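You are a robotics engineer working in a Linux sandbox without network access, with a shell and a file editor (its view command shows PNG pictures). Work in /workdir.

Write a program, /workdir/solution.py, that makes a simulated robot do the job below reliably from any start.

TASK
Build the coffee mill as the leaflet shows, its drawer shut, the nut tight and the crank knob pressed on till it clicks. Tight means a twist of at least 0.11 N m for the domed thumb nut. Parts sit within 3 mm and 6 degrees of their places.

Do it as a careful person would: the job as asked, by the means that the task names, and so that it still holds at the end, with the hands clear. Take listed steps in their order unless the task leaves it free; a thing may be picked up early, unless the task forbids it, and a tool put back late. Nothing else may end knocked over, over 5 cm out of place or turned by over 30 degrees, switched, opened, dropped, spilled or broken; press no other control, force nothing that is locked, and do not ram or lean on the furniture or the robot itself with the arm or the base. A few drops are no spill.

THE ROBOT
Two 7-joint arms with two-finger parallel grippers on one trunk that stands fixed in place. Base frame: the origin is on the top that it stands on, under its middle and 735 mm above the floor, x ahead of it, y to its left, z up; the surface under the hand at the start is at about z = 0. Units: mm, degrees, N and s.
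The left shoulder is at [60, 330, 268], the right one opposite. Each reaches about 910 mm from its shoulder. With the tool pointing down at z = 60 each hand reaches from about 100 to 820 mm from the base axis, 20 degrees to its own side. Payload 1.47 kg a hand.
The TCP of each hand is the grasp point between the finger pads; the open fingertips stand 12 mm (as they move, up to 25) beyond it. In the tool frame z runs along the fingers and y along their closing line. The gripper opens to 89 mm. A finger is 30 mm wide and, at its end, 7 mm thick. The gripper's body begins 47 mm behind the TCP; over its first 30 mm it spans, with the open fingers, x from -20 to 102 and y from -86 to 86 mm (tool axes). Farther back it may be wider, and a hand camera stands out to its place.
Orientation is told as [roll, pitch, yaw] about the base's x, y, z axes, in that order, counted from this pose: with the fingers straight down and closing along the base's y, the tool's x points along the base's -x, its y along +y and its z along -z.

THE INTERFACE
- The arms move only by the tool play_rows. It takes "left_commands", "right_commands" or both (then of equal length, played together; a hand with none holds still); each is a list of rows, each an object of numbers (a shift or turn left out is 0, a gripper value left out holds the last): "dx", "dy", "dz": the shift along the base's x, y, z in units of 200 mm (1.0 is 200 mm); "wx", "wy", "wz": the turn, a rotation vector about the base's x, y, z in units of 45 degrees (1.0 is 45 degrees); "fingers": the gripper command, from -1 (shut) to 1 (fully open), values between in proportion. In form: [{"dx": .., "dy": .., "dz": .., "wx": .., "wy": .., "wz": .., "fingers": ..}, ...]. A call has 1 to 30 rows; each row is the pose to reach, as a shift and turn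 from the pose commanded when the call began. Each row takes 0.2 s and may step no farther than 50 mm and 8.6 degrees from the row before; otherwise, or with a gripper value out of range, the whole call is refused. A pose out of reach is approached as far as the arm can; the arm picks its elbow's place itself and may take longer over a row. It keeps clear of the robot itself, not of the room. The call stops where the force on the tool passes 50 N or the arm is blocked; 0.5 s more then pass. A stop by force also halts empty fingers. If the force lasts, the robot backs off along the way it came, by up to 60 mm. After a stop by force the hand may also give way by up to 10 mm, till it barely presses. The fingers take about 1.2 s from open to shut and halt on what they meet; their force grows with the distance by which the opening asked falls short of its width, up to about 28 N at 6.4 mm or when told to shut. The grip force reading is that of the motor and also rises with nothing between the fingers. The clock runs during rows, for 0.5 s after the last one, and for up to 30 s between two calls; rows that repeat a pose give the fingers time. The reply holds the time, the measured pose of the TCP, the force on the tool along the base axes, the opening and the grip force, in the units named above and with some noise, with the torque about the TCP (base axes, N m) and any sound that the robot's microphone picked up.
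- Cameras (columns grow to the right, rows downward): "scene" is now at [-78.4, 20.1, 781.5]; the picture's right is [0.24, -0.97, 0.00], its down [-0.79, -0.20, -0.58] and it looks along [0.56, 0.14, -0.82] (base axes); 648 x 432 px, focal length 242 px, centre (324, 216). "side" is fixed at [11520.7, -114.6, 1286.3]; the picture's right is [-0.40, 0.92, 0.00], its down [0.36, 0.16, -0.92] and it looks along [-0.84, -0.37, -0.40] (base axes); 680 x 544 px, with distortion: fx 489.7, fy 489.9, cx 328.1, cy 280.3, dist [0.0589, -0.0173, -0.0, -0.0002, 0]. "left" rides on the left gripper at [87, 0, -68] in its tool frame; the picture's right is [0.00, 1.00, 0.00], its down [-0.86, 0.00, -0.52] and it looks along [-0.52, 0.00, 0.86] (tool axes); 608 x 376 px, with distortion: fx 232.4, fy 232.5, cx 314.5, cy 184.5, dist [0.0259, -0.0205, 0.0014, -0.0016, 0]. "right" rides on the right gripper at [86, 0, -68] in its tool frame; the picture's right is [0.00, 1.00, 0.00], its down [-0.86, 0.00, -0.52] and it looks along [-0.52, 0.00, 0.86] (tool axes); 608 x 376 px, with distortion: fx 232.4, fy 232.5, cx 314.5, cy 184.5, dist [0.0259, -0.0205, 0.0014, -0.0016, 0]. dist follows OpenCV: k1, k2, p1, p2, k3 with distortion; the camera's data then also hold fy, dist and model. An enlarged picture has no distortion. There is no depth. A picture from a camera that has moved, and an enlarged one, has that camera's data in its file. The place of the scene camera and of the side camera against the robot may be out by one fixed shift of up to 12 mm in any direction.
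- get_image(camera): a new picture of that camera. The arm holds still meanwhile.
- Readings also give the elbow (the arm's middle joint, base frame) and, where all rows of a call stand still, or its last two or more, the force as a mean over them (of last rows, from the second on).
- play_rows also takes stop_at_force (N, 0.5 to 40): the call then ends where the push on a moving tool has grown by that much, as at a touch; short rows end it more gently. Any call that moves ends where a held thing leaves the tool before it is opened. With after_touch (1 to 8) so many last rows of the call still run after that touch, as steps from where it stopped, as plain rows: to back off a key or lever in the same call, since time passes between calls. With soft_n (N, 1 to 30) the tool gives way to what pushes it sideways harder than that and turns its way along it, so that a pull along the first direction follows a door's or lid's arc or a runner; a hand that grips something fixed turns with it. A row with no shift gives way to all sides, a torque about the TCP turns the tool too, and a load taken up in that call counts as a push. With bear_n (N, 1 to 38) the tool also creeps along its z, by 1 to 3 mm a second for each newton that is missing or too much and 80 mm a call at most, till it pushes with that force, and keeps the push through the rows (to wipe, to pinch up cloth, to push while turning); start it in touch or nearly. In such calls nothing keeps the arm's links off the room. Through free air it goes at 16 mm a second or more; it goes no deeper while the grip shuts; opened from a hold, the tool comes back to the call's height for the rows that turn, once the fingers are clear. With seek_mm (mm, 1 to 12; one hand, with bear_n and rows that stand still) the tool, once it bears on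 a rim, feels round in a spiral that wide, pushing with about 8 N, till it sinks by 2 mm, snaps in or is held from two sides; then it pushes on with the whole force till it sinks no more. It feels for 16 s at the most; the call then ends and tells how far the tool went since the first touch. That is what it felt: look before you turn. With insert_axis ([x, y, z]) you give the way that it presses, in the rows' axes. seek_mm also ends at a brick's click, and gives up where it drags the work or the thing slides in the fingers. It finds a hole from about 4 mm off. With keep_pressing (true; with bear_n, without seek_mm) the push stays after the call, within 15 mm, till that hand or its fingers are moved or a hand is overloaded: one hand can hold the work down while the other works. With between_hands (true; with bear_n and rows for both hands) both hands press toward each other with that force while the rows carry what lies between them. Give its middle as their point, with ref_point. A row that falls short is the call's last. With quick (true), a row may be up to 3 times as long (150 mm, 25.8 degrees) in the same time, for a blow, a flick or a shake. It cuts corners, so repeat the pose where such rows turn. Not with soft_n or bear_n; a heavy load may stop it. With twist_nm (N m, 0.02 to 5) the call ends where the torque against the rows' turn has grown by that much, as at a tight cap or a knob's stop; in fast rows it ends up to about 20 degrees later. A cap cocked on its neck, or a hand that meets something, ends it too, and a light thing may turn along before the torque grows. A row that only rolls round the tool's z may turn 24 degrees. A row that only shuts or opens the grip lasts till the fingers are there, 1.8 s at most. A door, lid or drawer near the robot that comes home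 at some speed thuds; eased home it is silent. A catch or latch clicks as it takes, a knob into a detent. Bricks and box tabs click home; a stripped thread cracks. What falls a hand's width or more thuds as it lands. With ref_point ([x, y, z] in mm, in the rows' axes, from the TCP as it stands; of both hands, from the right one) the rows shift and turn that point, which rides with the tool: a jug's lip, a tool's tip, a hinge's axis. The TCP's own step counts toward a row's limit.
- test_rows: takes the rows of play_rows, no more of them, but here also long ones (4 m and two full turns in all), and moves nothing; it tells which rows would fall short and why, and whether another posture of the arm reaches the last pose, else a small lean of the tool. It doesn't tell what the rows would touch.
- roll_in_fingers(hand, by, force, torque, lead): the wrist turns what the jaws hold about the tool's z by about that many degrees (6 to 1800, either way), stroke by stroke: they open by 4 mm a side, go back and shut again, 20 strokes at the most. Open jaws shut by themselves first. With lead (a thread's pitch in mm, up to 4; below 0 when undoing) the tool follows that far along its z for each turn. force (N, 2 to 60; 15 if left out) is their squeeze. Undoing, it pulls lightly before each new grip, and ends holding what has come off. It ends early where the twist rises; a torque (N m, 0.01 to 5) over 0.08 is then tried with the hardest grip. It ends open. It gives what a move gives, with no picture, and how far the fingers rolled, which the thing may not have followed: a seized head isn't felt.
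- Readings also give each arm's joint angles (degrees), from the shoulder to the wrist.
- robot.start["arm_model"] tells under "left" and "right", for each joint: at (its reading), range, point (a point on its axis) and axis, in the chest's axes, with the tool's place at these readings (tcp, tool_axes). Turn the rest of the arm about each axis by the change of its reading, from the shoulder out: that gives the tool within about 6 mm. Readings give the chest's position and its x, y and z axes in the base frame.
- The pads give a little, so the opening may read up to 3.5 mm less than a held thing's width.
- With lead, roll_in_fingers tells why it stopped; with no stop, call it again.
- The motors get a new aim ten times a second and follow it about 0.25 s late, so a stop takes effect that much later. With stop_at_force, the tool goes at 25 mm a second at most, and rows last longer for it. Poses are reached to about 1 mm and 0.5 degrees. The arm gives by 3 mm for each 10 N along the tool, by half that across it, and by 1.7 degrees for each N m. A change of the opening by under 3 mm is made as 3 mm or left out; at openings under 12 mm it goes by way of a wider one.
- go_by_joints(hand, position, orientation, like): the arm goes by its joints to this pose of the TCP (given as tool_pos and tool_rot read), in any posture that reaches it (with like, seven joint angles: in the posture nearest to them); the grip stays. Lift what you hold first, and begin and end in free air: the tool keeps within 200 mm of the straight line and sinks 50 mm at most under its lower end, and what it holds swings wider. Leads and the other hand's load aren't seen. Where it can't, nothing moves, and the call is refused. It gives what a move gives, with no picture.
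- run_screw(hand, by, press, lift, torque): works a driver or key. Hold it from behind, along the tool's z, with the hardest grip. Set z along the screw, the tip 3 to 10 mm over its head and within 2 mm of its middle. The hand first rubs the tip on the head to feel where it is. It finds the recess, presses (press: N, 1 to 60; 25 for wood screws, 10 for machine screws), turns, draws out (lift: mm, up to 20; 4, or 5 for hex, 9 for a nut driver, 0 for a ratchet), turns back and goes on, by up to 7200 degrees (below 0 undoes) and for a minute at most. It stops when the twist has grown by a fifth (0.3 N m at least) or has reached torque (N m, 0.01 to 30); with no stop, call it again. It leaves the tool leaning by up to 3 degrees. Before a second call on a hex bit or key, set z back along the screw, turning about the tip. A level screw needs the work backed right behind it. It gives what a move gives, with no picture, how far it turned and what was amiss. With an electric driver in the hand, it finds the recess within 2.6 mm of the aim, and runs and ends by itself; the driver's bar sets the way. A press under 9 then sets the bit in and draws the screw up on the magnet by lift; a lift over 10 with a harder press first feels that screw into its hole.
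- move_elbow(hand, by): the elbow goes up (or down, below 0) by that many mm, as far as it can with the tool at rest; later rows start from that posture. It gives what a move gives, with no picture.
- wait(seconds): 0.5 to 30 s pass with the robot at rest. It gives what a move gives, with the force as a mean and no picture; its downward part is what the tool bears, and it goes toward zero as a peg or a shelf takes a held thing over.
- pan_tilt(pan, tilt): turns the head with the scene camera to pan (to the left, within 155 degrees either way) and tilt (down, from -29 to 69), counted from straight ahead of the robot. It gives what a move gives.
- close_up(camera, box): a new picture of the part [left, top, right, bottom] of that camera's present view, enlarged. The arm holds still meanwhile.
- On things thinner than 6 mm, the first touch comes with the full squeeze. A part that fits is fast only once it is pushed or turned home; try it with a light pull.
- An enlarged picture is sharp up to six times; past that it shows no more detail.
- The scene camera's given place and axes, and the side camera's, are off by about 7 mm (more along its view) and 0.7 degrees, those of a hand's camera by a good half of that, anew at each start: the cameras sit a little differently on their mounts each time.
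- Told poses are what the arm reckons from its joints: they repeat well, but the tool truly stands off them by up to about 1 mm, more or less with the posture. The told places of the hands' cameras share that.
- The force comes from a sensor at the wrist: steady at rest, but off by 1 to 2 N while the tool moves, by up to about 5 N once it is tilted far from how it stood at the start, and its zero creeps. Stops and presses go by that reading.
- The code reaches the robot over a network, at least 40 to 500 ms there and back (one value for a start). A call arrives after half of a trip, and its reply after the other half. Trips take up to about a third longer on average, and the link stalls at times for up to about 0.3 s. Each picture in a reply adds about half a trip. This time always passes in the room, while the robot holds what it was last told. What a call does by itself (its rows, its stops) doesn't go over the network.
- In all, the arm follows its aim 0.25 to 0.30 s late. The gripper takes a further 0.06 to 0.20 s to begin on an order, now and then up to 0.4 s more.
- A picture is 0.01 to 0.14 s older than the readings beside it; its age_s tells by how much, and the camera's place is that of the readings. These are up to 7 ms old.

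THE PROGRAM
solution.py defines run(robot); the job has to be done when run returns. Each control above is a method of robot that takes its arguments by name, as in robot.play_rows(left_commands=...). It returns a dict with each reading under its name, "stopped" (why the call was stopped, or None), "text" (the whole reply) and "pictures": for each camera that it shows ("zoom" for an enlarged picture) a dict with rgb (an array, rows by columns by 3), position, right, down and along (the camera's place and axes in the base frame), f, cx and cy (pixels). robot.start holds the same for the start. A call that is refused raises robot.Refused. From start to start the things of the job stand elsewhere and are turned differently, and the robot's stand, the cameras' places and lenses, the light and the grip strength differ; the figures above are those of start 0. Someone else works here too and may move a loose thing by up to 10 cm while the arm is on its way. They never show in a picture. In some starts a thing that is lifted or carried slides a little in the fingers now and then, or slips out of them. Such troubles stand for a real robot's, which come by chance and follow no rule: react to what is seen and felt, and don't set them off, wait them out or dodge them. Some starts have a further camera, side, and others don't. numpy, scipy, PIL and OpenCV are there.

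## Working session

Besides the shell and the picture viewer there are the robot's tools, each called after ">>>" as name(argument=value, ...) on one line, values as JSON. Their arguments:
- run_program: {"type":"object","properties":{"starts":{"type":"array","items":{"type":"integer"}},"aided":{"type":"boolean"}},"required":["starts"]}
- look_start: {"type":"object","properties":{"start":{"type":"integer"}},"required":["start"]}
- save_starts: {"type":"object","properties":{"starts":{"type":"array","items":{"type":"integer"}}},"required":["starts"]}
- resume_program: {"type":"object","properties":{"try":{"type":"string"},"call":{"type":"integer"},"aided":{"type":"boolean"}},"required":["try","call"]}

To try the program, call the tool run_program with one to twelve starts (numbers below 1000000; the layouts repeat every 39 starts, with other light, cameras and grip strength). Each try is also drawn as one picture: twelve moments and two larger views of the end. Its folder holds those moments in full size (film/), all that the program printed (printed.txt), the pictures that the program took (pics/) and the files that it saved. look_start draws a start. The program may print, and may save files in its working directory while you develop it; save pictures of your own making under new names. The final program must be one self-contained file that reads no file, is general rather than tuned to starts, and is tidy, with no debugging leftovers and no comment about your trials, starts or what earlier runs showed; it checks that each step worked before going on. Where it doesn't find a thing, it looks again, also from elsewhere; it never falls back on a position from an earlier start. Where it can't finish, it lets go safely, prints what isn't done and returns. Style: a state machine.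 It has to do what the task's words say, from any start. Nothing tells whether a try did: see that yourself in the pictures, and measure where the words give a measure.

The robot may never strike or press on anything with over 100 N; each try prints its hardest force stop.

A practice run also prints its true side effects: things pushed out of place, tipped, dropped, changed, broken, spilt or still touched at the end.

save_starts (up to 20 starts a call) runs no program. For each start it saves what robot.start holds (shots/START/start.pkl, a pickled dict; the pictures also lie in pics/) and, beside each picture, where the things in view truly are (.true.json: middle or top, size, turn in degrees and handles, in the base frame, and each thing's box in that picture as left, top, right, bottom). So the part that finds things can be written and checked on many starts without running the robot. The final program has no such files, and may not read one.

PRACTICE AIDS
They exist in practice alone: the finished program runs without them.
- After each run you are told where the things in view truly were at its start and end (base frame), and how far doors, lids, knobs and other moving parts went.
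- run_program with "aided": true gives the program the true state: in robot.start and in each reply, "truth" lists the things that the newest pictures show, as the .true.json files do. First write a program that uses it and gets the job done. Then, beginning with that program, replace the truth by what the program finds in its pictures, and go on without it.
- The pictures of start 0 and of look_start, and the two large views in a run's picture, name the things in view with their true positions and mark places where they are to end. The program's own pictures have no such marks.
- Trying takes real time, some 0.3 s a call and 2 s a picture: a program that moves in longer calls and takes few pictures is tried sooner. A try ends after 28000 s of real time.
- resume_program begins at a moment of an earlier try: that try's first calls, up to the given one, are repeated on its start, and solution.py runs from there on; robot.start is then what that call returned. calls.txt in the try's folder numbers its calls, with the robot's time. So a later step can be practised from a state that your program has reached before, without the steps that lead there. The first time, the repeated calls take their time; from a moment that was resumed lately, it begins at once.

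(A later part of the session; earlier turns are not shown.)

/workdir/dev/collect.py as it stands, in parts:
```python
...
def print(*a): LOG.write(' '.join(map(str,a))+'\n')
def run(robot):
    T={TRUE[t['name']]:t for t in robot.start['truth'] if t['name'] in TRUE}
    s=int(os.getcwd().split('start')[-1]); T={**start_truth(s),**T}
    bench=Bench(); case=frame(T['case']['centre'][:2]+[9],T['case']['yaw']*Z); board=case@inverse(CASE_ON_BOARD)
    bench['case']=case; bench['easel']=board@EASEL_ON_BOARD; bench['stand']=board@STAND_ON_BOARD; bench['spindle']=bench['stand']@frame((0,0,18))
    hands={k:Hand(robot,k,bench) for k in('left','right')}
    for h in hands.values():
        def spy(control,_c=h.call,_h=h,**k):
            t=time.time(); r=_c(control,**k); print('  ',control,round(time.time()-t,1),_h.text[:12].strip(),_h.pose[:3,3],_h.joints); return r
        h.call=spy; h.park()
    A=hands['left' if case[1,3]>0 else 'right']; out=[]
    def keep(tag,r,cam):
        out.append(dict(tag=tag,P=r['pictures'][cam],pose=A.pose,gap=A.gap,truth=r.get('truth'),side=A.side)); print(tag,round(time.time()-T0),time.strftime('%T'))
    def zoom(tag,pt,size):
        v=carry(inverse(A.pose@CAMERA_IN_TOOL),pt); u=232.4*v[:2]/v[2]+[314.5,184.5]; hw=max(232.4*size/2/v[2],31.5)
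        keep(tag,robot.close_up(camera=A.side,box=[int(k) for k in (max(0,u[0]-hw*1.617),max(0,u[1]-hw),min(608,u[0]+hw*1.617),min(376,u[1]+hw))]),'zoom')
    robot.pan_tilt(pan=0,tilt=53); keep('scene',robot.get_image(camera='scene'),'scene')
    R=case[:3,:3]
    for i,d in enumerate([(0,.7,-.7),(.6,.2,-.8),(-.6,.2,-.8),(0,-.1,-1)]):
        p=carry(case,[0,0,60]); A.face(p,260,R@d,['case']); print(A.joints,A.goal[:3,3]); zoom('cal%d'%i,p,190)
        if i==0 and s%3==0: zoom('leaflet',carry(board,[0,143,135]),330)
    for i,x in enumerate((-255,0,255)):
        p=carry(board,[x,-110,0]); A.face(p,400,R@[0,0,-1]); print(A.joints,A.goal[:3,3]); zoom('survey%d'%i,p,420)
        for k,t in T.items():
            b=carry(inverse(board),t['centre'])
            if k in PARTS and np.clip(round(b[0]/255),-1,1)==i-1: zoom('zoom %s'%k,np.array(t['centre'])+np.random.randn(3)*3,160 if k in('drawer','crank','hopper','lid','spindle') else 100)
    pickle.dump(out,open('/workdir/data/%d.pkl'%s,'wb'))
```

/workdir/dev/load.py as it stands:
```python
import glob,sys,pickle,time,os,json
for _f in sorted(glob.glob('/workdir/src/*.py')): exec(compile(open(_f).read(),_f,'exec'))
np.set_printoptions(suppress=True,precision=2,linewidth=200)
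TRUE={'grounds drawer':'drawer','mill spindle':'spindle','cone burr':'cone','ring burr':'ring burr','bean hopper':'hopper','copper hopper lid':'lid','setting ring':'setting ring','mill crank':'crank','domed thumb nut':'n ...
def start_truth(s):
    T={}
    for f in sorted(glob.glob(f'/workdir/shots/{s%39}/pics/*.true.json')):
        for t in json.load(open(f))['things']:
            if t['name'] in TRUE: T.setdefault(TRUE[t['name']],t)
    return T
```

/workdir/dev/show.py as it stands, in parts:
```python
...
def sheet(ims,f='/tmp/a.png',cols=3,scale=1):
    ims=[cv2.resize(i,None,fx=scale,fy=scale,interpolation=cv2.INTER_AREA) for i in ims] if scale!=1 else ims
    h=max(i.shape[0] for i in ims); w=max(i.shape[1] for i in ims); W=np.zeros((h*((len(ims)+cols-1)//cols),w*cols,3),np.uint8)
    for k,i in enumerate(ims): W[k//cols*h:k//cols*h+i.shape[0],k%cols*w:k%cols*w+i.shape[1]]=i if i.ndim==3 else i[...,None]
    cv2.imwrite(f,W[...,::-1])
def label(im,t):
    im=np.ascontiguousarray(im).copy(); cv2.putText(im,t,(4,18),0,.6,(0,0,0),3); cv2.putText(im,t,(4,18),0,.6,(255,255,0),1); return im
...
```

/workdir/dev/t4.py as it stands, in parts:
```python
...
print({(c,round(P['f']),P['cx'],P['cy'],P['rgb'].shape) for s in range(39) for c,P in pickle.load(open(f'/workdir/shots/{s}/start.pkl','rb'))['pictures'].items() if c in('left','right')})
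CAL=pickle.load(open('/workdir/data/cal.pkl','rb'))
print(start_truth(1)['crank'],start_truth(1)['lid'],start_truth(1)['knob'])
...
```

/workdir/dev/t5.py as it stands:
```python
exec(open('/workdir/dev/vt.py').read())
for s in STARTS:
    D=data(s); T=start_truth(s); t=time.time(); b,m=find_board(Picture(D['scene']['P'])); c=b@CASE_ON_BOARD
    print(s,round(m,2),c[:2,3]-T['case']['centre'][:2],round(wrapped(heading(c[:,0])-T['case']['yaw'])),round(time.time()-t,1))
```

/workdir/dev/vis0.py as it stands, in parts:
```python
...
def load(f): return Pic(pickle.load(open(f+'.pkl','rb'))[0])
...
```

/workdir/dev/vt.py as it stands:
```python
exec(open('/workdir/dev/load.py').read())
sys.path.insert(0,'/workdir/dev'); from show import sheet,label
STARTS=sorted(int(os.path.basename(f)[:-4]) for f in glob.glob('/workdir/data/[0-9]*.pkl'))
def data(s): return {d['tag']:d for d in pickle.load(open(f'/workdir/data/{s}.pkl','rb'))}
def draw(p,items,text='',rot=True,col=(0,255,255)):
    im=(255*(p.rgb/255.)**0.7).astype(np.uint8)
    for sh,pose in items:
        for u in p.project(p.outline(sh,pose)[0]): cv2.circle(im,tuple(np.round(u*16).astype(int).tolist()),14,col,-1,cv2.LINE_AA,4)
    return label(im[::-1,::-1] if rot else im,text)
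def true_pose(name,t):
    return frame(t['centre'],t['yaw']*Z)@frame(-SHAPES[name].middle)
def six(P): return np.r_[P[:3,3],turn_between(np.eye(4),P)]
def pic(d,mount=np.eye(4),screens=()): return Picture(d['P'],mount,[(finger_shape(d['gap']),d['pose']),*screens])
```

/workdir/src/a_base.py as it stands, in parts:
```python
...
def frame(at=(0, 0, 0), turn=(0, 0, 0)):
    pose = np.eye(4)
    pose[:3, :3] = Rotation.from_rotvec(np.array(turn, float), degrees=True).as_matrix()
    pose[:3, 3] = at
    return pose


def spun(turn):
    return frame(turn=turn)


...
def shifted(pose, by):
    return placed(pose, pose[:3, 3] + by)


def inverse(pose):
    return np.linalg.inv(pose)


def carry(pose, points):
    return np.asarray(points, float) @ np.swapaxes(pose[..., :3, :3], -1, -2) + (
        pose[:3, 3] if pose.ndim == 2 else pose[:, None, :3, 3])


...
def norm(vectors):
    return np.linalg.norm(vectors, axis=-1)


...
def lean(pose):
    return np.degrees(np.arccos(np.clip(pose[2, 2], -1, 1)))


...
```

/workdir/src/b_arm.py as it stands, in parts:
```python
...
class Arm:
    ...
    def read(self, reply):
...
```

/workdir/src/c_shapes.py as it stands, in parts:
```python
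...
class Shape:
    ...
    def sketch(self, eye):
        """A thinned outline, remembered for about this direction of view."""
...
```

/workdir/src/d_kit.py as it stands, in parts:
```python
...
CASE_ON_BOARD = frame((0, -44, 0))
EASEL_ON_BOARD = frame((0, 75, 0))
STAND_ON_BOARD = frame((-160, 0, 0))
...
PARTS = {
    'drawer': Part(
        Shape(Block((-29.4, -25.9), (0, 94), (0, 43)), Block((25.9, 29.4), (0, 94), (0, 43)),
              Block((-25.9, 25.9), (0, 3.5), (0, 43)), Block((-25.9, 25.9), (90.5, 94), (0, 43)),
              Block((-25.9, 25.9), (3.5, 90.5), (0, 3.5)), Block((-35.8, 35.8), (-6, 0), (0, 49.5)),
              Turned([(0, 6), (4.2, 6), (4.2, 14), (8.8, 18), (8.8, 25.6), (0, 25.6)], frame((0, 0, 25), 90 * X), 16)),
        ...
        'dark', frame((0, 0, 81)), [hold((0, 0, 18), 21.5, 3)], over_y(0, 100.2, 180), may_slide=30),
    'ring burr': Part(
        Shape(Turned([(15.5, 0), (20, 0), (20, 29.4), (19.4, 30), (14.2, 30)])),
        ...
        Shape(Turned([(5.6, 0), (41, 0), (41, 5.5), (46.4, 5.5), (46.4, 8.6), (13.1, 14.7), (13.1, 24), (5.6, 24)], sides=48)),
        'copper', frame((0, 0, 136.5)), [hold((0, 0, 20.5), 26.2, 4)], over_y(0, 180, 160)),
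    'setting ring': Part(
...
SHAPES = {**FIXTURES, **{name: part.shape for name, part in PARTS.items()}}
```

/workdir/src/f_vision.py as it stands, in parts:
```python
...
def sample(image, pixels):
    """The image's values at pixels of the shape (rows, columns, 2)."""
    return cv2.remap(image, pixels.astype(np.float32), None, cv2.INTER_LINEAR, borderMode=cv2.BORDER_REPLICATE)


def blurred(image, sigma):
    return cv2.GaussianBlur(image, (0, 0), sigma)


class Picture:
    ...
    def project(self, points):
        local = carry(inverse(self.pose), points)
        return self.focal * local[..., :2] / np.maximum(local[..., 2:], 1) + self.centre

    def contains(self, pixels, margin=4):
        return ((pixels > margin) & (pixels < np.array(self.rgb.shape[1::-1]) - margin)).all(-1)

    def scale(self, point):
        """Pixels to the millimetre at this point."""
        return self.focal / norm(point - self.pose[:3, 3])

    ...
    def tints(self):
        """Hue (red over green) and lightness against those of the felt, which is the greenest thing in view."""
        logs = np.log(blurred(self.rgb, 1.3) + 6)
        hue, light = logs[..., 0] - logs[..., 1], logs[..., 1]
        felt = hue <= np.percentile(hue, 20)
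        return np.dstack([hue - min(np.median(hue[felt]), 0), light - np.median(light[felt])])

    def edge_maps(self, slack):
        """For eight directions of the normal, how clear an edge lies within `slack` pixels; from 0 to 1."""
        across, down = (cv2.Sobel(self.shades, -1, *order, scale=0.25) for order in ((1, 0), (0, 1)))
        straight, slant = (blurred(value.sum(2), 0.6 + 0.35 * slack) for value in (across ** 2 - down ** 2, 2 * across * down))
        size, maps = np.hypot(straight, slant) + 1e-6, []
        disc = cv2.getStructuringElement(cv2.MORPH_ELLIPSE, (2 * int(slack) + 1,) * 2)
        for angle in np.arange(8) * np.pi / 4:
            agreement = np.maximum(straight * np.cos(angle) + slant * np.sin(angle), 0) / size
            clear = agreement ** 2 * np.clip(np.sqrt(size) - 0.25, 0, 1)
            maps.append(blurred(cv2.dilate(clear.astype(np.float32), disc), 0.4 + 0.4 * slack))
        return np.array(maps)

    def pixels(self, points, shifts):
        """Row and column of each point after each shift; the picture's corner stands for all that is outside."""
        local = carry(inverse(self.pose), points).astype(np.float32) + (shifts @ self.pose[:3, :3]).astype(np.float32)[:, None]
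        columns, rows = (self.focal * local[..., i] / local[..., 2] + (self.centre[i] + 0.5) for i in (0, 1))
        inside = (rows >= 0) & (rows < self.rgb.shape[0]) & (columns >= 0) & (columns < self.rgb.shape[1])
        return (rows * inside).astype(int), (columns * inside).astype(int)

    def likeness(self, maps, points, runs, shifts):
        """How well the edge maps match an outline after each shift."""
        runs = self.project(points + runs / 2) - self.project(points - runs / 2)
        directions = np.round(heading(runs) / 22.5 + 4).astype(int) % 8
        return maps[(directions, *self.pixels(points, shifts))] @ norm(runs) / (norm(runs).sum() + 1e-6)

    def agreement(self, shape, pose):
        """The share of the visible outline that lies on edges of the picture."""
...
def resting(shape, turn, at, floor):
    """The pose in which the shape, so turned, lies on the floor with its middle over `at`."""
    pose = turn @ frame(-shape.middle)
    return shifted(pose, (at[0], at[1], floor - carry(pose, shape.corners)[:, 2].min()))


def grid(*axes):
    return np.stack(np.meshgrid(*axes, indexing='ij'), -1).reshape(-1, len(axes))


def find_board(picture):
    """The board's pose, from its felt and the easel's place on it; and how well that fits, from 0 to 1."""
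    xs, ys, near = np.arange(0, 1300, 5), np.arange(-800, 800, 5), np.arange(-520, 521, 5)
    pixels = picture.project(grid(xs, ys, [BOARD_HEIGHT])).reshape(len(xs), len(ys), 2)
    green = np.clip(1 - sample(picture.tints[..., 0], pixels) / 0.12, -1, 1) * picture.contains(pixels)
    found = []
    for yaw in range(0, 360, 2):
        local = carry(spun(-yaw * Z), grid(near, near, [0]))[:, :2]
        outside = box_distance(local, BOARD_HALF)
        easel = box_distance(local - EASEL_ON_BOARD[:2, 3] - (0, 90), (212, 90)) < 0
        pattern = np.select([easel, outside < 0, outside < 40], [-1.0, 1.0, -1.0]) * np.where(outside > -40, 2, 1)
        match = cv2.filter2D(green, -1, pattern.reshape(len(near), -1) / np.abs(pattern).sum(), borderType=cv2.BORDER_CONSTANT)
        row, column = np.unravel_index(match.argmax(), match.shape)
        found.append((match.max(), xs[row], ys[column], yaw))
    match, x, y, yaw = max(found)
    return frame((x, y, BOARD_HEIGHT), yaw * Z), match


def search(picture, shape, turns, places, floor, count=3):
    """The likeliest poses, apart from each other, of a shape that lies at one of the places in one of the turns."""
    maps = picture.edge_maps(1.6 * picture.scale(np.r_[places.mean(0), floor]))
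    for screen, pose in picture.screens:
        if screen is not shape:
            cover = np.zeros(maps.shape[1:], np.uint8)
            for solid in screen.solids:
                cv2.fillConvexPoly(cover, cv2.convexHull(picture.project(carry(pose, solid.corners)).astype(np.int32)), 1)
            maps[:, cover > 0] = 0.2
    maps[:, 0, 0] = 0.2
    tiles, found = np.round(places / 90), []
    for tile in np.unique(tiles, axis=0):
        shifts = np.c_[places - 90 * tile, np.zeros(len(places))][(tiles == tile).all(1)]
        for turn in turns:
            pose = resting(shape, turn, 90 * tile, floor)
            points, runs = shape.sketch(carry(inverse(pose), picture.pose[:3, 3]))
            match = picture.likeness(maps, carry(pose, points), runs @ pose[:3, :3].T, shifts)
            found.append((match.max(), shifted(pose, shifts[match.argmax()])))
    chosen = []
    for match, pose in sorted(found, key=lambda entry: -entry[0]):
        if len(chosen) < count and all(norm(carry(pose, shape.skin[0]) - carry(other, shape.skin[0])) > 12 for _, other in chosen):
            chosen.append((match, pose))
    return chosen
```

```bash
cd /workdir; python3 - <<'E'
f='src/f_vision.py'; s=open(f).read()
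s=s.replace('''        felt = hue <= np.percentile(hue, 20)
        return np.dstack([hue - min(np.median(hue[felt]), 0), light - np.median(light[felt])])''','''        felt = hue <= np.percentile(hue, 6)
        return np.dstack([hue - np.median(hue[felt]), light - np.median(light[felt])])''')
s=s.replace("np.clip(1 - sample(picture.tints[..., 0], pixels) / 0.12, -1, 1)","np.clip(2 - sample(picture.tints[..., 0], pixels) / 0.08, -1, 1)")
open(f,'w').write(s)
E
python3 dev/t5.py
cat > dev/t6.py <<'E'
exec(open('/workdir/dev/vt.py').read())
CAL=pickle.load(open('/workdir/data/cal.pkl','rb'))
for s in [int(a) for a in sys.argv[1:]] or STARTS:
    D=data(s); T=start_truth(s); c,m=CAL[s]; board=c@inverse(CASE_ON_BOARD); t=time.time()
    scr=[(SHAPES['case'],c),(SHAPES['easel'],board@EASEL_ON_BOARD),(SHAPES['stand'],board@STAND_ON_BOARD),(SHAPES['spindle'],board@STAND_ON_BOARD@frame((0,0,18)))]
    ps=[pic(D['survey%d'%i],m,scr) for i in range(3)]; o=[]
    places=carry(board,grid(np.arange(-440,440,3.),np.arange(-330,120,3.),[0]))
    for n,part in PARTS.items():
        if n=='spindle': continue
        tum=spun(part.tumbles[0]); sym=part.is_round and lean(tum)<1
        turns=[spun(a*Z)@tum for a in ([0] if sym else np.arange(0,360,min(15,330/part.shape.radius)))]
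        F=[]
        for p in ps: F+=search(p,part.shape,turns,places[p.contains(p.project(places))][:,:2],9)
        F.sort(key=lambda e:-e[0]); good=[norm(carry(P,part.shape.middle)[:2]-T[n]['centre'][:2])<11 for _,P in F]
        k=good.index(True) if any(good) else -1
        o.append('%s %s%.2f/%.2f'%(n[:4],'' if k==0 else '#%d '%k,F[k][0],max([e[0] for e,g in zip(F,good) if not g]+[0])))
    print(s,*o,round(time.time()-t),sep=' | ')
E
python3 dev/t6.py
```

```text
1 0.52 [ 5. -3.] 0 1.6
2 0.55 [0. 3.] 0 1.7
3 0.51 [-5.  8.] 0 1.7
6 0.51 [5. 8.] 0 1.7
8 0.55 [10.  2.] 0 1.7
10 0.51 [ 5. -2.] 0 1.7
12 0.53 [10.  3.] 0 1.6
19 0.43 [ 0. -8.] 0 1.6
21 0.48 [-10.  -3.] 0 1.6
23 0.52 [10. -2.] 0 1.6
24 0.5 [-10.  13.] 0 1.7
25 0.55 [-5. -3.] 0 1.7
27 0.51 [5. 8.] 0 1.7
30 0.57 [15.  3.] 0 1.7
36 0.54 [10.  8.] 0 1.7
37 0.51 [0. 3.] 0 2.0
1 | draw 0.80/0.70 | cone 0.86/0.66 | ring 0.77/0.72 | hopp 0.93/0.72 | lid 0.91/0.81 | sett 0.93/0.78 | cran 0.84/0.56 | nut #2 0.77/0.84 | knob 0.82/0.69 | 25
2 | draw 0.89/0.72 | cone 0.87/0.73 | ring 0.83/0.73 | hopp 0.95/0.68 | lid 0.87/0.78 | sett #1 0.72/0.78 | cran 0.74/0.65 | nut #2 0.79/0.83 | knob 0.87/0.68 | 24
3 | draw 0.87/0.73 | cone 0.92/0.74 | ring 0.84/0.76 | hopp 0.95/0.75 | lid 0.88/0.71 | sett #4 0.66/0.80 | cran 0.80/0.66 | nut #1 0.82/0.84 | knob 0.82/0.72 | 26
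6 | draw 0.87/0.74 | cone 0.84/0.77 | ring 0.88/0.75 | hopp 0.94/0.72 | lid 0.90/0.70 | sett 0.87/0.80 | cran 0.85/0.67 | nut 0.89/0.80 | knob 0.72/0.69 | 25
8 | draw 0.86/0.75 | cone 0.88/0.75 | ring 0.80/0.75 | hopp 0.94/0.72 | lid 0.91/0.82 | sett 0.95/0.79 | cran 0.85/0.66 | nut 0.85/0.83 | knob 0.87/0.71 | 26
10 | draw 0.85/0.77 | cone 0.88/0.73 | ring 0.83/0.78 | hopp 0.94/0.70 | lid 0.89/0.70 | sett 0.95/0.81 | cran 0.82/0.69 | nut 0.89/0.85 | knob 0.80/0.71 | 25
12 | draw 0.85/0.72 | cone 0.89/0.81 | ring 0.89/0.82 | hopp 0.94/0.74 | lid 0.89/0.70 | sett 0.95/0.81 | cran 0.83/0.65 | nut #1 0.83/0.89 | knob 0.87/0.73 | 26
19 | draw 0.79/0.75 | cone 0.86/0.70 | ring 0.71/0.70 | hopp 0.89/0.72 | lid 0.92/0.68 | sett 0.94/0.76 | cran 0.76/0.67 | nut #2 0.76/0.86 | knob 0.80/0.69 | 23
21 | draw 0.85/0.71 | cone 0.88/0.75 | ring 0.85/0.81 | hopp 0.95/0.74 | lid 0.93/0.81 | sett 0.93/0.80 | cran 0.80/0.64 | nut #1 0.86/0.88 | knob 0.86/0.75 | 25
23 | draw 0.85/0.67 | cone 0.90/0.73 | ring 0.93/0.80 | hopp 0.92/0.71 | lid 0.88/0.71 | sett 0.94/0.80 | cran 0.82/0.69 | nut 0.89/0.85 | knob 0.83/0.72 | 26
24 | draw 0.86/0.76 | cone 0.86/0.73 | ring 0.86/0.78 | hopp 0.94/0.72 | lid 0.89/0.71 | sett 0.91/0.82 | cran 0.75/0.63 | nut #1 0.87/0.88 | knob 0.85/0.75 | 25
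25 | draw 0.86/0.77 | cone 0.85/0.73 | ring #4 0.65/0.75 | hopp 0.94/0.71 | lid 0.89/0.81 | sett 0.93/0.77 | cran 0.86/0.61 | nut #1 0.85/0.85 | knob 0.86/0.74 | 27
27 | draw 0.86/0.75 | cone 0.84/0.71 | ring 0.86/0.71 | hopp 0.96/0.55 | lid 0.81/0.77 | sett 0.91/0.78 | cran #-1 0.50/0.60 | nut 0.89/0.77 | knob 0.84/0.66 | 23
30 | draw 0.86/0.76 | cone 0.92/0.76 | ring #1 0.81/0.82 | hopp 0.96/0.73 | lid 0.89/0.74 | sett 0.94/0.81 | cran 0.86/0.67 | nut #3 0.82/0.85 | knob 0.84/0.72 | 27
36 | draw 0.91/0.78 | cone 0.84/0.78 | ring #1 0.82/0.84 | hopp 0.95/0.70 | lid 0.89/0.71 | sett 0.94/0.81 | cran 0.86/0.65 | nut #1 0.78/0.81 | knob 0.83/0.71 | 21Traceback (most recent call last):
  File "/workdir/dev/t6.py", line 14, in <module>
    F.sort(key=lambda e:-e[0]); good=[norm(carry(P,part.shape.middle)[:2]-T[n]['centre'][:2])<11 for _,P in F]
                                                                          ~^^^
KeyError: 'setting ring'
```

```bash
cd /workdir; cat > dev/t7.py <<'E'
exec(open('/workdir/dev/vt.py').read())
ims=[]
for s,k in((1,'survey0'),(19,'survey1'),(25,'survey0')):
    p=pic(data(s)[k]); M=p.edge_maps(1.6*p.focal/400); t=p.tints
    ims+=[(255*M.max(0)).astype(np.uint8),np.clip(t[...,0]*400+50,0,255).astype(np.uint8),np.clip(t[...,1]*100+128,0,255).astype(np.uint8)]
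sheet(ims,scale=.8)
E
python3 dev/t7.py
```

```text
(no output)
```

View /tmp/a.png

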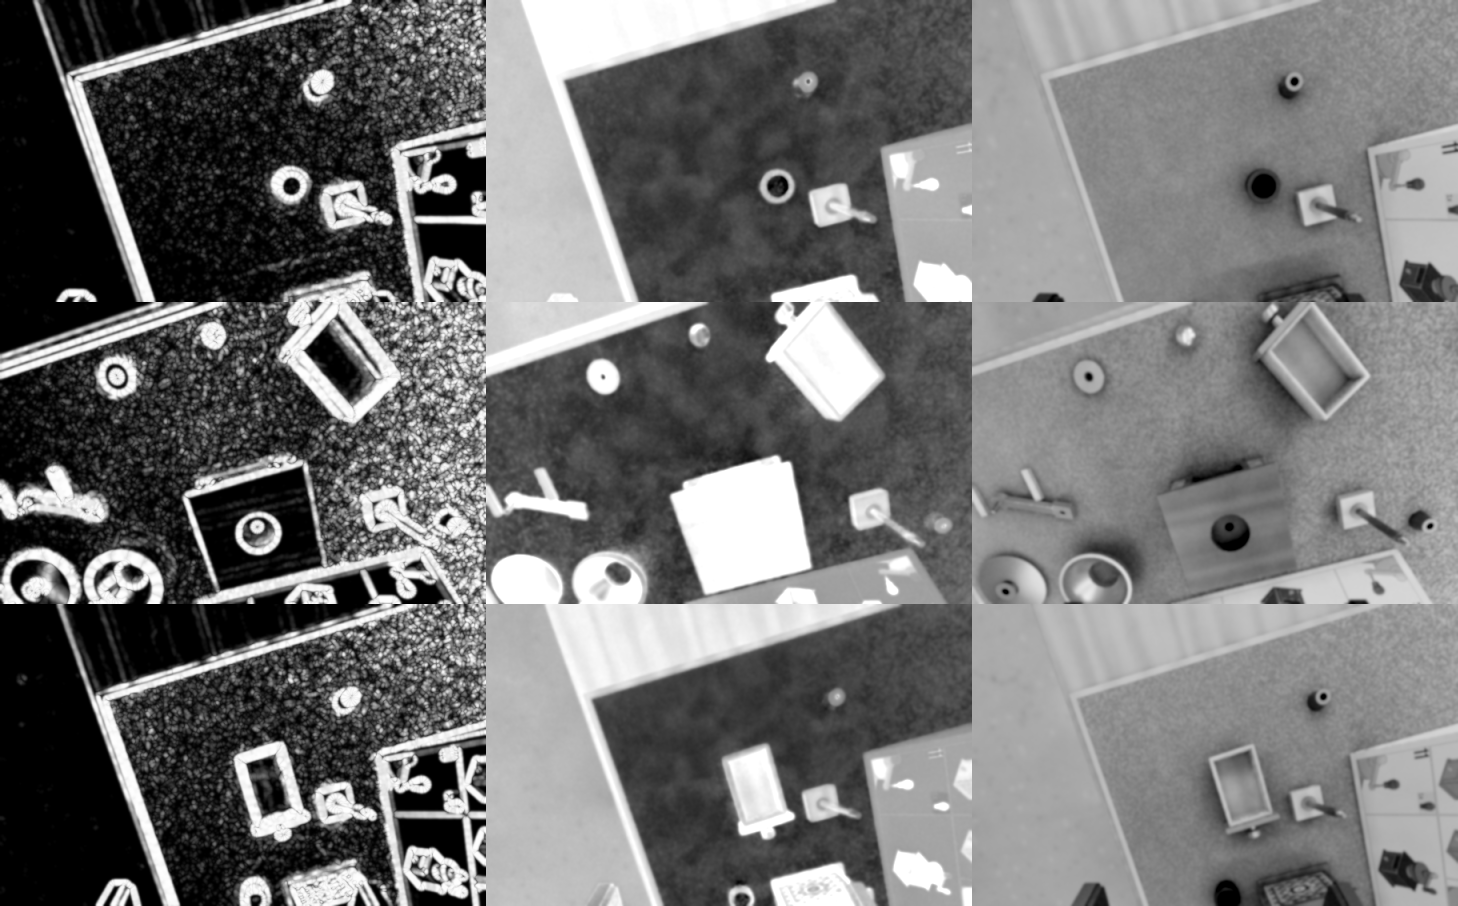

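```bash
cd /workdir; python3 - <<'E'
f='src/f_vision.py'; s=open(f).read()
a=s.index('    def edge_maps'); b=s.index('    def pixels')
s=s[:a]+'''    def tone_map(self, tone):
        """How well each pixel suits a part of this tone; from 0 to 1."""
        hue, light = self.tints[..., 0], self.tints[..., 1]
        warm, dark = np.clip((hue - 0.12) / 0.1, 0, 1), np.clip((-light - 0.3) / 0.3, 0, 1)
        pale = warm * np.clip((0.6 - hue) / 0.15, 0, 1)
        return {'warm': warm, 'red': np.clip((hue - 0.4) / 0.15, 0, 1), 'dark': np.maximum(dark, 0.5 * pale),
                'steel': np.maximum(pale, 0.6 * dark)}[tone]

    def edge_maps(self, slack):
        """For eight directions of the normal, how clear an edge lies within `slack` pixels; from 0 to 1."""
        across, down = (cv2.Sobel(self.shades, -1, *order, scale=0.25) for order in ((1, 0), (0, 1)))
        disc, maps = cv2.getStructuringElement(cv2.MORPH_ELLIPSE, (2 * int(slack) + 1,) * 2), []
        offsets = np.mgrid[-6:7, -6:7]
        for angle in np.arange(8) * np.pi / 8:
            cos, sin = np.cos(angle), np.sin(angle)
            streak = np.exp(-(offsets[1] * cos + offsets[0] * sin) ** 2 / 0.6 - (offsets ** 2).sum(0) / 18)
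            normal, tangent = (norm(cv2.filter2D(slope, -1, streak / streak.sum()))
                               for slope in (across * cos + down * sin, down * cos - across * sin))
            clear = np.clip((normal - 1.5 * tangent - 0.3) / 0.9, 0, 1).astype(np.float32)
            maps.append(blurred(cv2.dilate(clear, disc), 0.4 + 0.4 * slack))
        return np.array(maps)

'''+s[b:]
a=s.index('def search')
s=s[:a]+'''def search(picture, shape, tone, turns, places, floor, count=3):
    """The likeliest poses, apart from each other, of a shape that lies at one of the places in one of the turns."""
    maps = np.vstack([picture.edge_maps(1.6 * picture.scale(np.r_[places.mean(0), floor])), picture.tone_map(tone)[None]])
    cover = np.zeros(maps.shape[1:], np.uint8)
    cover[0, 0] = 1
    for screen, pose in picture.screens:
        for solid in screen.solids * (screen is not shape):
            cv2.fillConvexPoly(cover, cv2.convexHull(picture.project(carry(pose, solid.corners)).astype(np.int32)), 1)
    maps[:, cover > 0] = 0.3
    tiles, found = np.round(places / 90), []
    for tile in np.unique(tiles, axis=0):
        offsets = np.c_[places - 90 * tile, np.zeros(len(places))][(tiles == tile).all(1)]
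        for turn in turns:
            pose = resting(shape, turn, 90 * tile, floor)
            suits = maps[8][picture.pixels(carry(pose, shape.skin[:30]), offsets)].mean(1)
            if suits.max() > 0.4:
                points, runs = shape.sketch(carry(inverse(pose), picture.pose[:3, 3]))
                shifts = offsets[suits > 0.4]
                match = picture.likeness(maps, carry(pose, points), runs @ pose[:3, :3].T, shifts) * np.sqrt(suits[suits > 0.4])
                found.append((match.max(), shifted(pose, shifts[match.argmax()])))
    chosen = []
    for match, pose in sorted(found, key=lambda entry: -entry[0]):
        if len(chosen) < count and all(norm(carry(pose, shape.skin[0]) - carry(other, shape.skin[0])) > 12 for _, other in chosen):
            chosen.append((match, pose))
    return chosen
'''
open(f,'w').write(s)
f='src/d_kit.py'; s=open(f).read()
s=s.replace("'wood'","'warm'").replace("'brass'","'warm'").replace("'copper', frame((0","'warm', frame((0").replace("'copper'","'red'")
open(f,'w').write(s)
E
cat > dev/t6.py <<'E'
exec(open('/workdir/dev/vt.py').read())
CAL=pickle.load(open('/workdir/data/cal.pkl','rb'))
for s in [int(a) for a in sys.argv[1:]] or STARTS:
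    D=data(s); T=start_truth(s); c,m=CAL[s]; board=c@inverse(CASE_ON_BOARD); t=time.time()
    scr=[(SHAPES['case'],c),(SHAPES['easel'],board@EASEL_ON_BOARD),(SHAPES['stand'],board@STAND_ON_BOARD),(SHAPES['spindle'],board@STAND_ON_BOARD@frame((0,0,18)))]
    ps=[pic(D['survey%d'%i],m,scr) for i in range(3)]; o=[]
    places=carry(board,grid(np.arange(-440,440,3.),np.arange(-330,120,3.),[0]))
    for n in ('hopper','lid','drawer','crank','setting ring','knob','ring burr','cone','nut'):
        part=PARTS[n]
        tum=spun(part.tumbles[0]); sym=part.is_round and lean(tum)<1
        turns=[spun(a*Z)@tum for a in ([0] if sym else np.arange(0,360,min(15,330/part.shape.radius)))]
        F=[]
        for p in ps: F+=search(p,part.shape,part.tone,turns,places[p.contains(p.project(places))][:,:2],9)
        if n not in T or not F: o.append(n+' ?'); continue
        F.sort(key=lambda e:-e[0]); good=[norm(carry(P,part.shape.middle)[:2]-T[n]['centre'][:2])<11 for _,P in F]
        k=good.index(True) if any(good) else -1
        o.append('%s %s%.2f/%.2f'%(n[:4],'' if k==0 else '#%d '%k,F[k][0],max([e[0] for e,g in zip(F,good) if not g]+[0])))
        if k>=0:
            for p in ps: p.screens.append((part.shape,F[k][1]))
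    print(s,*o,round(time.time()-t),sep='|')
E
python3 dev/t6.py
```

```text
1|hopp 0.97/0.65|lid 0.94/0.26|draw 0.84/0.63|cran 0.88/0.49|sett 0.97/0.53|knob 0.82/0.23|ring 0.70/0.25|cone 0.76/0.24|nut 0.57/0.46|32
2|hopp 0.99/0.59|lid 0.91/0.31|draw 0.86/0.63|cran 0.71/0.51|sett 0.68/0.60|knob 0.83/0.34|ring 0.71/0.26|cone 0.83/0.23|nut 0.59/0.40|32
3|hopp 0.99/0.65|lid 0.92/0.34|draw 0.87/0.68|cran 0.81/0.60|sett #2 0.58/0.61|knob 0.81/0.43|ring 0.80/0.27|cone 0.87/0.38|nut 0.64/0.43|34
6|hopp 0.98/0.68|lid 0.93/0.33|draw 0.84/0.69|cran 0.82/0.54|sett 0.93/0.67|knob 0.66/0.32|ring 0.82/0.25|cone 0.76/0.49|nut 0.74/0.42|32
8|hopp 0.95/0.66|lid 0.93/0.31|draw 0.87/0.69|cran 0.89/0.56|sett 0.99/0.69|knob 0.82/0.43|ring 0.72/0.24|cone 0.77/0.47|nut 0.62/0.37|34
10|hopp 0.99/0.65|lid 0.90/0.36|draw 0.84/0.71|cran 0.76/0.59|sett 1.00/0.61|knob 0.78/0.36|ring 0.73/0.24|cone 0.82/0.40|nut 0.75/0.43|34
12|hopp 0.98/0.71|lid 0.92/0.32|draw 0.87/0.66|cran 0.83/0.59|sett 0.99/0.65|knob 0.83/0.35|ring 0.86/0.31|cone 0.80/0.53|nut 0.67/0.44|34
19|hopp 0.93/0.64|lid 0.94/0.40|draw 0.76/0.66|cran 0.78/0.50|sett 0.95/0.53|knob 0.79/0.26|ring 0.60/0.23|cone 0.78/0.29|nut 0.54/0.41|31
21|hopp 0.97/0.68|lid 0.95/0.31|draw 0.85/0.70|cran 0.79/0.55|sett 0.98/0.65|knob 0.86/0.20|ring 0.78/0.29|cone 0.80/0.32|nut 0.73/0.42|33
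23|hopp 0.98/0.64|lid 0.91/0.35|draw 0.82/0.64|cran 0.84/0.57|sett 0.97/0.68|knob 0.82/0.33|ring 0.83/0.25|cone 0.78/0.25|nut 0.72/0.38|32
24|hopp 0.99/0.69|lid 0.90/0.38|draw 0.87/0.71|cran 0.72/0.59|sett 0.90/0.58|knob 0.87/0.44|ring 0.84/0.27|cone 0.78/0.59|nut 0.63/0.42|34
25|hopp 0.97/0.63|lid 0.93/0.35|draw 0.85/0.69|cran 0.87/0.55|sett 0.97/0.50|knob 0.82/0.19|ring 0.57/0.24|cone 0.73/0.35|nut 0.65/0.41|35
27|hopp 0.98/0.52|lid 0.77/0.34|draw 0.85/0.69|cran #-1 0.38/0.49|sett 0.93/0.47|knob 0.72/0.36|ring 0.73/0.29|cone 0.75/0.44|nut 0.75/0.43|27
30|hopp 1.00/0.68|lid 0.93/0.44|draw 0.93/0.72|cran 0.86/0.61|sett 0.99/0.54|knob 0.78/0.35|ring 0.72/0.24|cone 0.88/0.51|nut 0.68/0.44|35
36|hopp 1.00/0.64|lid 0.89/0.36|draw 0.92/0.71|cran 0.89/0.60|sett 0.97/0.67|knob 0.80/0.37|ring 0.66/0.27|cone 0.78/0.33|nut 0.66/0.42|34
37|hopp 0.99/0.61|lid 0.93/0.44|draw 0.81/0.64|cran 0.87/0.58|setting ring ?|knob 0.84/0.36|ring 0.90/0.33|cone 0.82/0.35|nut 0.67/0.58|34
```

```bash
cd /workdir; cat > dev/t8.py <<'E'
exec(open('/workdir/dev/vt.py').read())
CAL=pickle.load(open('/workdir/data/cal.pkl','rb')); ims=[]; OUT={}
names=sys.argv[1].split(',')
for s in [int(a) for a in sys.argv[2:]] or STARTS:
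    D=data(s); T=start_truth(s); c,m=CAL[s]; o=[]
    for n in names:
        if 'zoom '+n not in D: continue
        part=PARTS[n]; p=pic(D['zoom '+n],m)
        tum=spun(part.tumbles[0]); sym=part.is_round and lean(tum)<1
        turns=[spun(a*Z)@tum for a in ([0] if sym else np.arange(0,360,min(15,330/part.shape.radius)))]
        places=np.array(T[n]['centre'][:2])+grid(np.arange(-15,16,1.5),np.arange(-15,16,1.5))
        sc,P=search(p,part.shape,part.tone,turns,places,9)[0]
        P=fit(part.shape,P,[p],(3,3,.1,.1,.1,5) if n!='crank' else (3,3,3,10,5,5))
        a=p.agreement(part.shape,P); o.append('%s %.2f %.2f %s'%(n[:4],sc,a,np.round(carry(P,part.shape.middle)[:2]-T[n]['centre'][:2],1)))
        im=draw(p,[(part.shape,P)],f'{s} {a:.2f}',rot=False); u=p.project(carry(P,part.shape.middle)).astype(int); r=int(part.shape.radius*p.scale(P[:3,3])*1.05)
        im=np.pad(im,((300,300),(300,300),(0,0)))[u[1]+300-r:u[1]+300+r,u[0]+300-r:u[0]+300+r]; ims.append(label(cv2.resize(im,(360,360)),f'{s} {a:.2f}'))
    print(s,*o,sep=' | ')
sheet(ims[:20],cols=5)
E
python3 dev/t8.py "hopper,lid,drawer,crank,setting ring,knob,ring burr,cone,nut" 1 2 3 6 8 10 19 25 27 36
```

```text
1 | hopp 0.92 0.92 [ 1.6 -1.2] | lid 0.94 0.98 [ 1. -1.] | draw 0.90 0.71 [ 1.2 -0.2] | cran 0.95 0.94 [ 1.6 -0.3] | sett 0.97 0.92 [ 1.  -0.1] | knob 0.80 0.97 [ 1.6 -0.9] | ring 0.73 0.87 [ 0.9 -0.5] | cone 0.77 0.92 [ 1.1 -0.6] | nut 0.44 0.46 [3.3 4.2]
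2 | hopp 0.98 0.98 [3.3 0.8] | lid 0.92 0.96 [ 4.3 -0.2] | draw 0.78 0.87 [ 3. -0.] | cran 0.80 0.93 [ 2.4 -1.1] | sett 0.97 0.86 [ 1.7 -1.4] | knob 0.86 1.00 [ 3.9 -1. ] | ring 0.62 0.93 [3.  1.1] | cone 0.82 0.95 [3.1 1.6] | nut 0.62 0.59 [ 2.5 -1.9]
3 | hopp 0.99 0.98 [-1.1  1. ] | lid 0.93 0.97 [-0.4  0.9] | draw 0.92 0.83 [-0.1  0.2] | cran 0.92 0.96 [-0.9  0.8] | sett 0.75 0.75 [-1.2  0.4] | knob 0.83 0.97 [0.6 0.6] | ring 0.84 0.88 [-0.6  0.1] | cone 0.83 0.93 [-0.5  0.9] | nut 0.65 0.65 [-1.9  0.4]
6 | hopp 0.99 0.98 [0.9 0. ] | lid 0.95 0.98 [2.3 1.1] | draw 0.81 0.76 [ 1.5 -0.7] | cran 0.88 0.96 [ 1.  -0.5] | sett 0.93 0.94 [ 0.9 -1. ] | knob 0.78 0.93 [ 0.8 -2.2] | ring 0.90 0.92 [ 0.5 -0.3] | cone 0.76 0.94 [0.9 0.2] | nut 0.52 0.58 [0.4 0.2]
8 | hopp 0.98 0.95 [ 1.6 -1.3] | lid 0.95 0.99 [ 1.3 -1.9] | draw 0.87 0.72 [ 1.6 -1.2] | cran 0.89 0.95 [ 0.8 -2.2] | sett 0.96 0.94 [ 1.4 -1.1] | knob 0.88 1.00 [ 1.2 -3.1] | ring 0.76 0.86 [ 1.4 -0.8] | cone 0.75 0.95 [ 1.6 -1.5] | nut 0.64 0.71 [ 1.4 -1.1]
10 | hopp 0.99 0.98 [-0.5 -0.2] | lid 0.94 0.97 [0.1 0.9] | draw 0.87 0.79 [-0.1 -0.8] | cran 0.82 0.96 [ 0.1 -0.6] | sett 0.97 0.99 [ 0.8 -0. ] | knob 0.89 0.98 [1.7 0.3] | ring 0.85 0.89 [0.3 0.1] | cone 0.81 0.94 [-0.8  0.2] | nut 0.61 0.81 [ 1.1 -0.4]
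19 | hopp 0.99 0.95 [1.7 0.6] | lid 0.96 0.97 [1.6 0.5] | draw 0.84 0.75 [1.5 0.3] | cran 0.81 0.81 [3.1 3.4] | sett 0.94 0.86 [-0.   0.8] | knob 0.86 0.97 [1.9 1.6] | ring 0.78 0.84 [1.1 0.1] | cone 0.76 0.96 [1.1 0.4] | nut 0.40 0.45 [0.4 0.4]
25 | hopp 0.96 0.94 [0.3 0.9] | lid 0.95 0.99 [0.1 1.8] | draw 0.88 0.75 [0.6 0.1] | cran 0.95 0.97 [1.4 2.2] | sett 0.96 0.88 [0.9 1.2] | knob 0.77 0.99 [1.8 0.3] | ring 0.67 0.87 [1.1 0.2] | cone 0.76 0.93 [-0.6  0.5] | nut 0.53 0.63 [1.7 1.2]Traceback (most recent call last):
  File "/workdir/dev/t8.py", line 12, in <module>
    sc,P=search(p,part.shape,part.tone,turns,places,9)[0]
         ~~~~~~~~~~~~~~~~~~~~~~~~~~~~~~~~~~~~~~~~~~~~~^^^
IndexError: list index out of range
```

View /tmp/a.png

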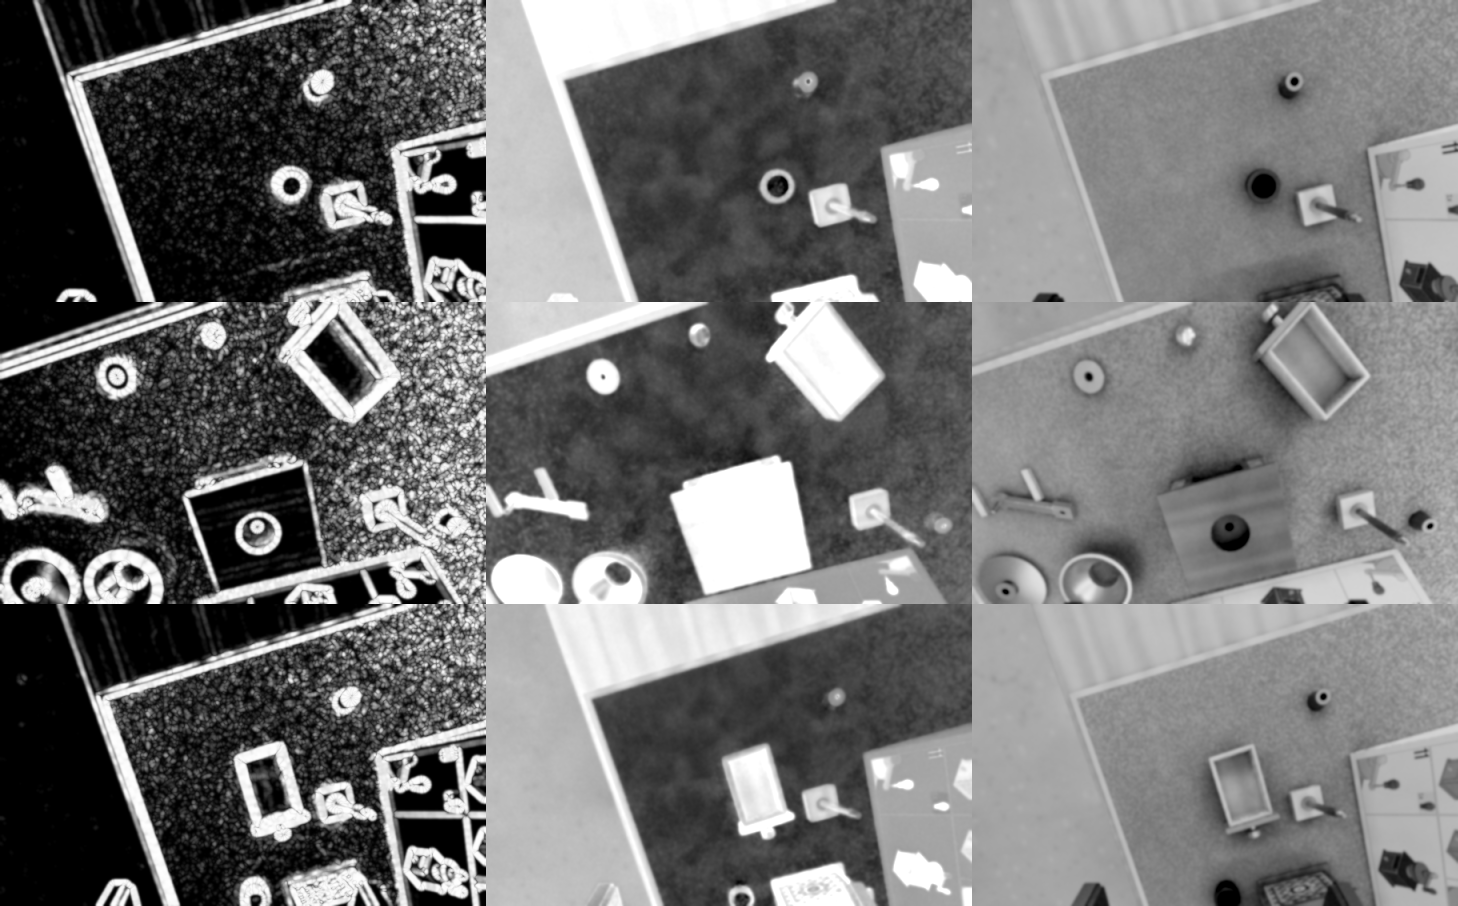

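```bash
cd /workdir; python3 dev/t8.py nut 1 2 3 6 8 10 19 25 36 37 >/dev/null; cp /tmp/a.png /tmp/b.png; ls runs/0{12,15,17,18,20,21,22,23,24}*/*.pkl | tr '\n' ' '
```

```text
runs/012_start0/front.pkl runs/012_start0/gripped.pkl runs/012_start0/in.pkl runs/012_start0/lifted.pkl runs/012_start0/near.pkl runs/015_start0/after.pkl runs/015_start0/pushed.pkl runs/015_start0/released.pkl runs/017_start0/cone_done.pkl runs/017_start0/cone_down.pkl runs/017_start0/cone_held.pkl runs/017_start0/cone_over.pkl runs/017_start0/rb_done.pkl runs/017_start0/rb_down.pkl runs/017_start0/rb_held.pkl runs/017_start0/sp_rel.pkl runs/018_start0/crank_done.pkl runs/018_start0/crank_down.pkl runs/018_start0/crank_held.pkl runs/018_start0/crank_over.pkl runs/018_start0/hop_done.pkl runs/018_start0/hop_down.pkl runs/018_start0/hop_held.pkl runs/018_start0/hop_over.pkl runs/018_start0/lid_done.pkl runs/018_start0/lid_down.pkl runs/018_start0/lid_held.pkl runs/018_start0/lid_over.pkl runs/018_start0/ring_done.pkl runs/018_start0/ring_down.pkl runs/018_start0/ring_held.pkl runs/018_start0/ring_over.pkl runs/020_start0/nut_done.pkl runs/020_start0/nut_down.pkl runs/020_start0/nut_held.pkl runs/020_start0/nut_over.pkl runs/020_start0/nut_roll0.pkl runs/020_start0/nut_roll1.pkl runs/020_start0/nut_roll2.pkl runs/021_start0/holder_in.pkl runs/021_start0/holder_near.pkl runs/021_start0/nut_done.pkl runs/021_start0/nut_roll0.pkl runs/021_start0/nut_roll1.pkl runs/021_start0/nut_roll2.pkl runs/022_start0/end.pkl runs/022_start0/knob_down.pkl runs/022_start0/knob_held.pkl runs/022_start0/knob_over.pkl runs/022_start0/knob_rel.pkl runs/022_start0/press38.pkl runs/022_start0/press41.pkl runs/022_start0/press44.pkl runs/022_start0/press47.pkl runs/022_start0/press50.pkl runs/022_start0/press53.pkl runs/023_start0/end.pkl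 runs/023_start0/knob_over.pkl runs/023_start0/knob_rel.pkl runs/023_start0/sq0.pkl runs/023_start0/sq_0.pkl runs/023_start0/sq_38.pkl runs/023_start0/sq_41.pkl runs/023_start0/sq_44.pkl runs/023_start0/sq_47.pkl runs/023_start0/sq_50.pkl runs/024_start0/end.pkl runs/024_start0/knob_over.pkl runs/024_start0/knob_rel.pkl runs/024_start0/sq0.pkl runs/024_start0/sq_0.pkl runs/024_start0/sq_38.pkl runs/024_start0/sq_41.pkl runs/024_start0/sq_44.pkl runs/024_start0/sq_47.pkl runs/024_start0/sq_50.pkl 
```

View /tmp/b.png

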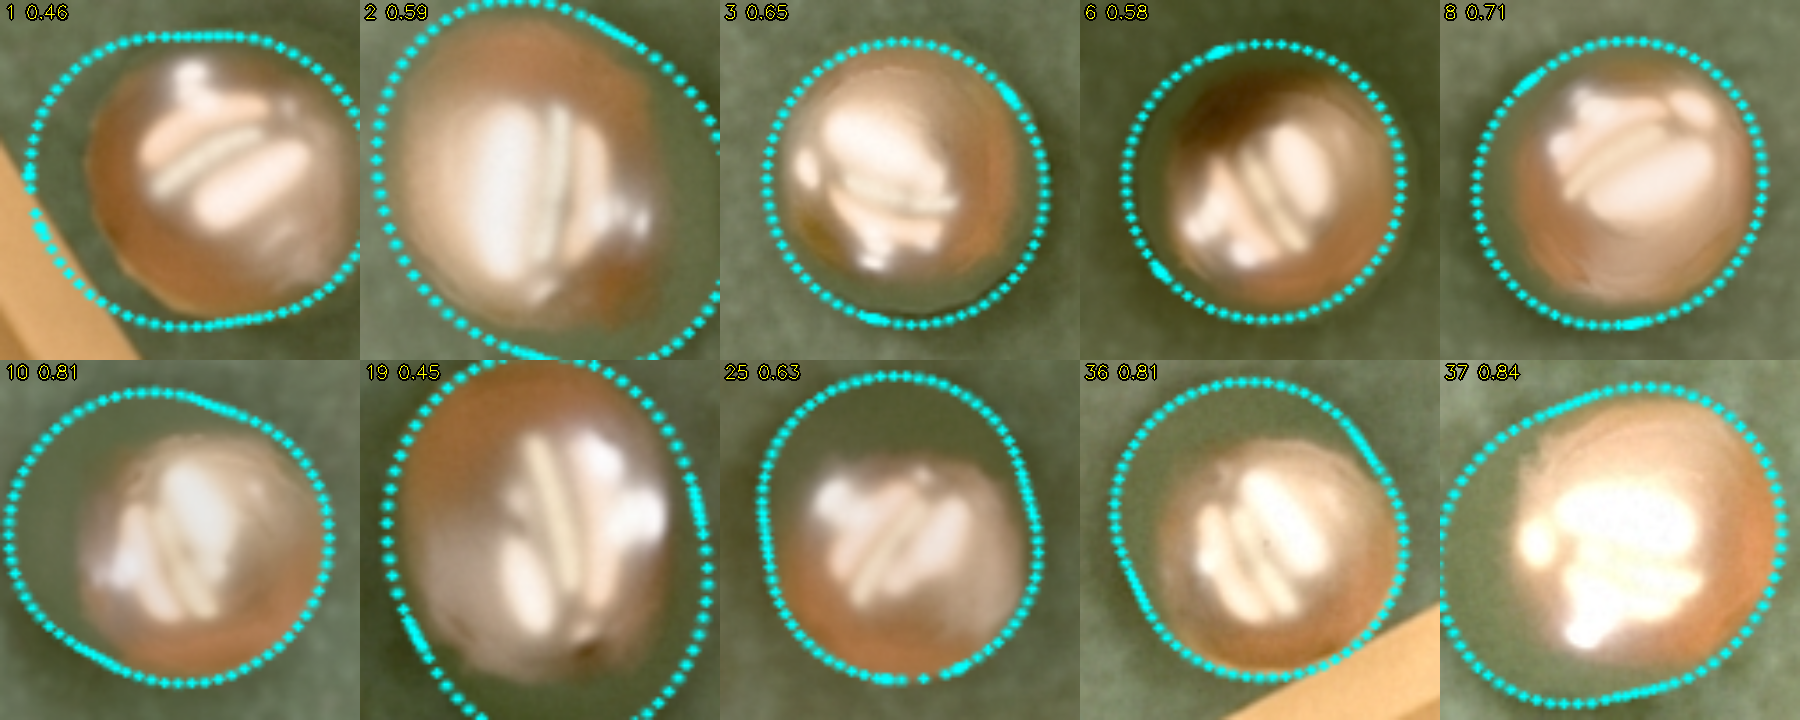

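```bash
cd /workdir; python3 - <<'E'
exec(open('/workdir/dev/vt.py').read())
fs=['020_start0/nut_held','020_start0/nut_over','020_start0/nut_done','017_start0/cone_over','017_start0/rb_held','017_start0/rb_done','018_start0/hop_over','018_start0/lid_over','018_start0/ring_over','018_start0/crank_over','018_start0/ring_done','023_start0/knob_over']
sheet([label(pickle.load(open(f'runs/{f}.pkl','rb'))[0]['rgb'][::-1,::-1],f[11:]) for f in fs],cols=3)
E
```

```text
(no output)
```

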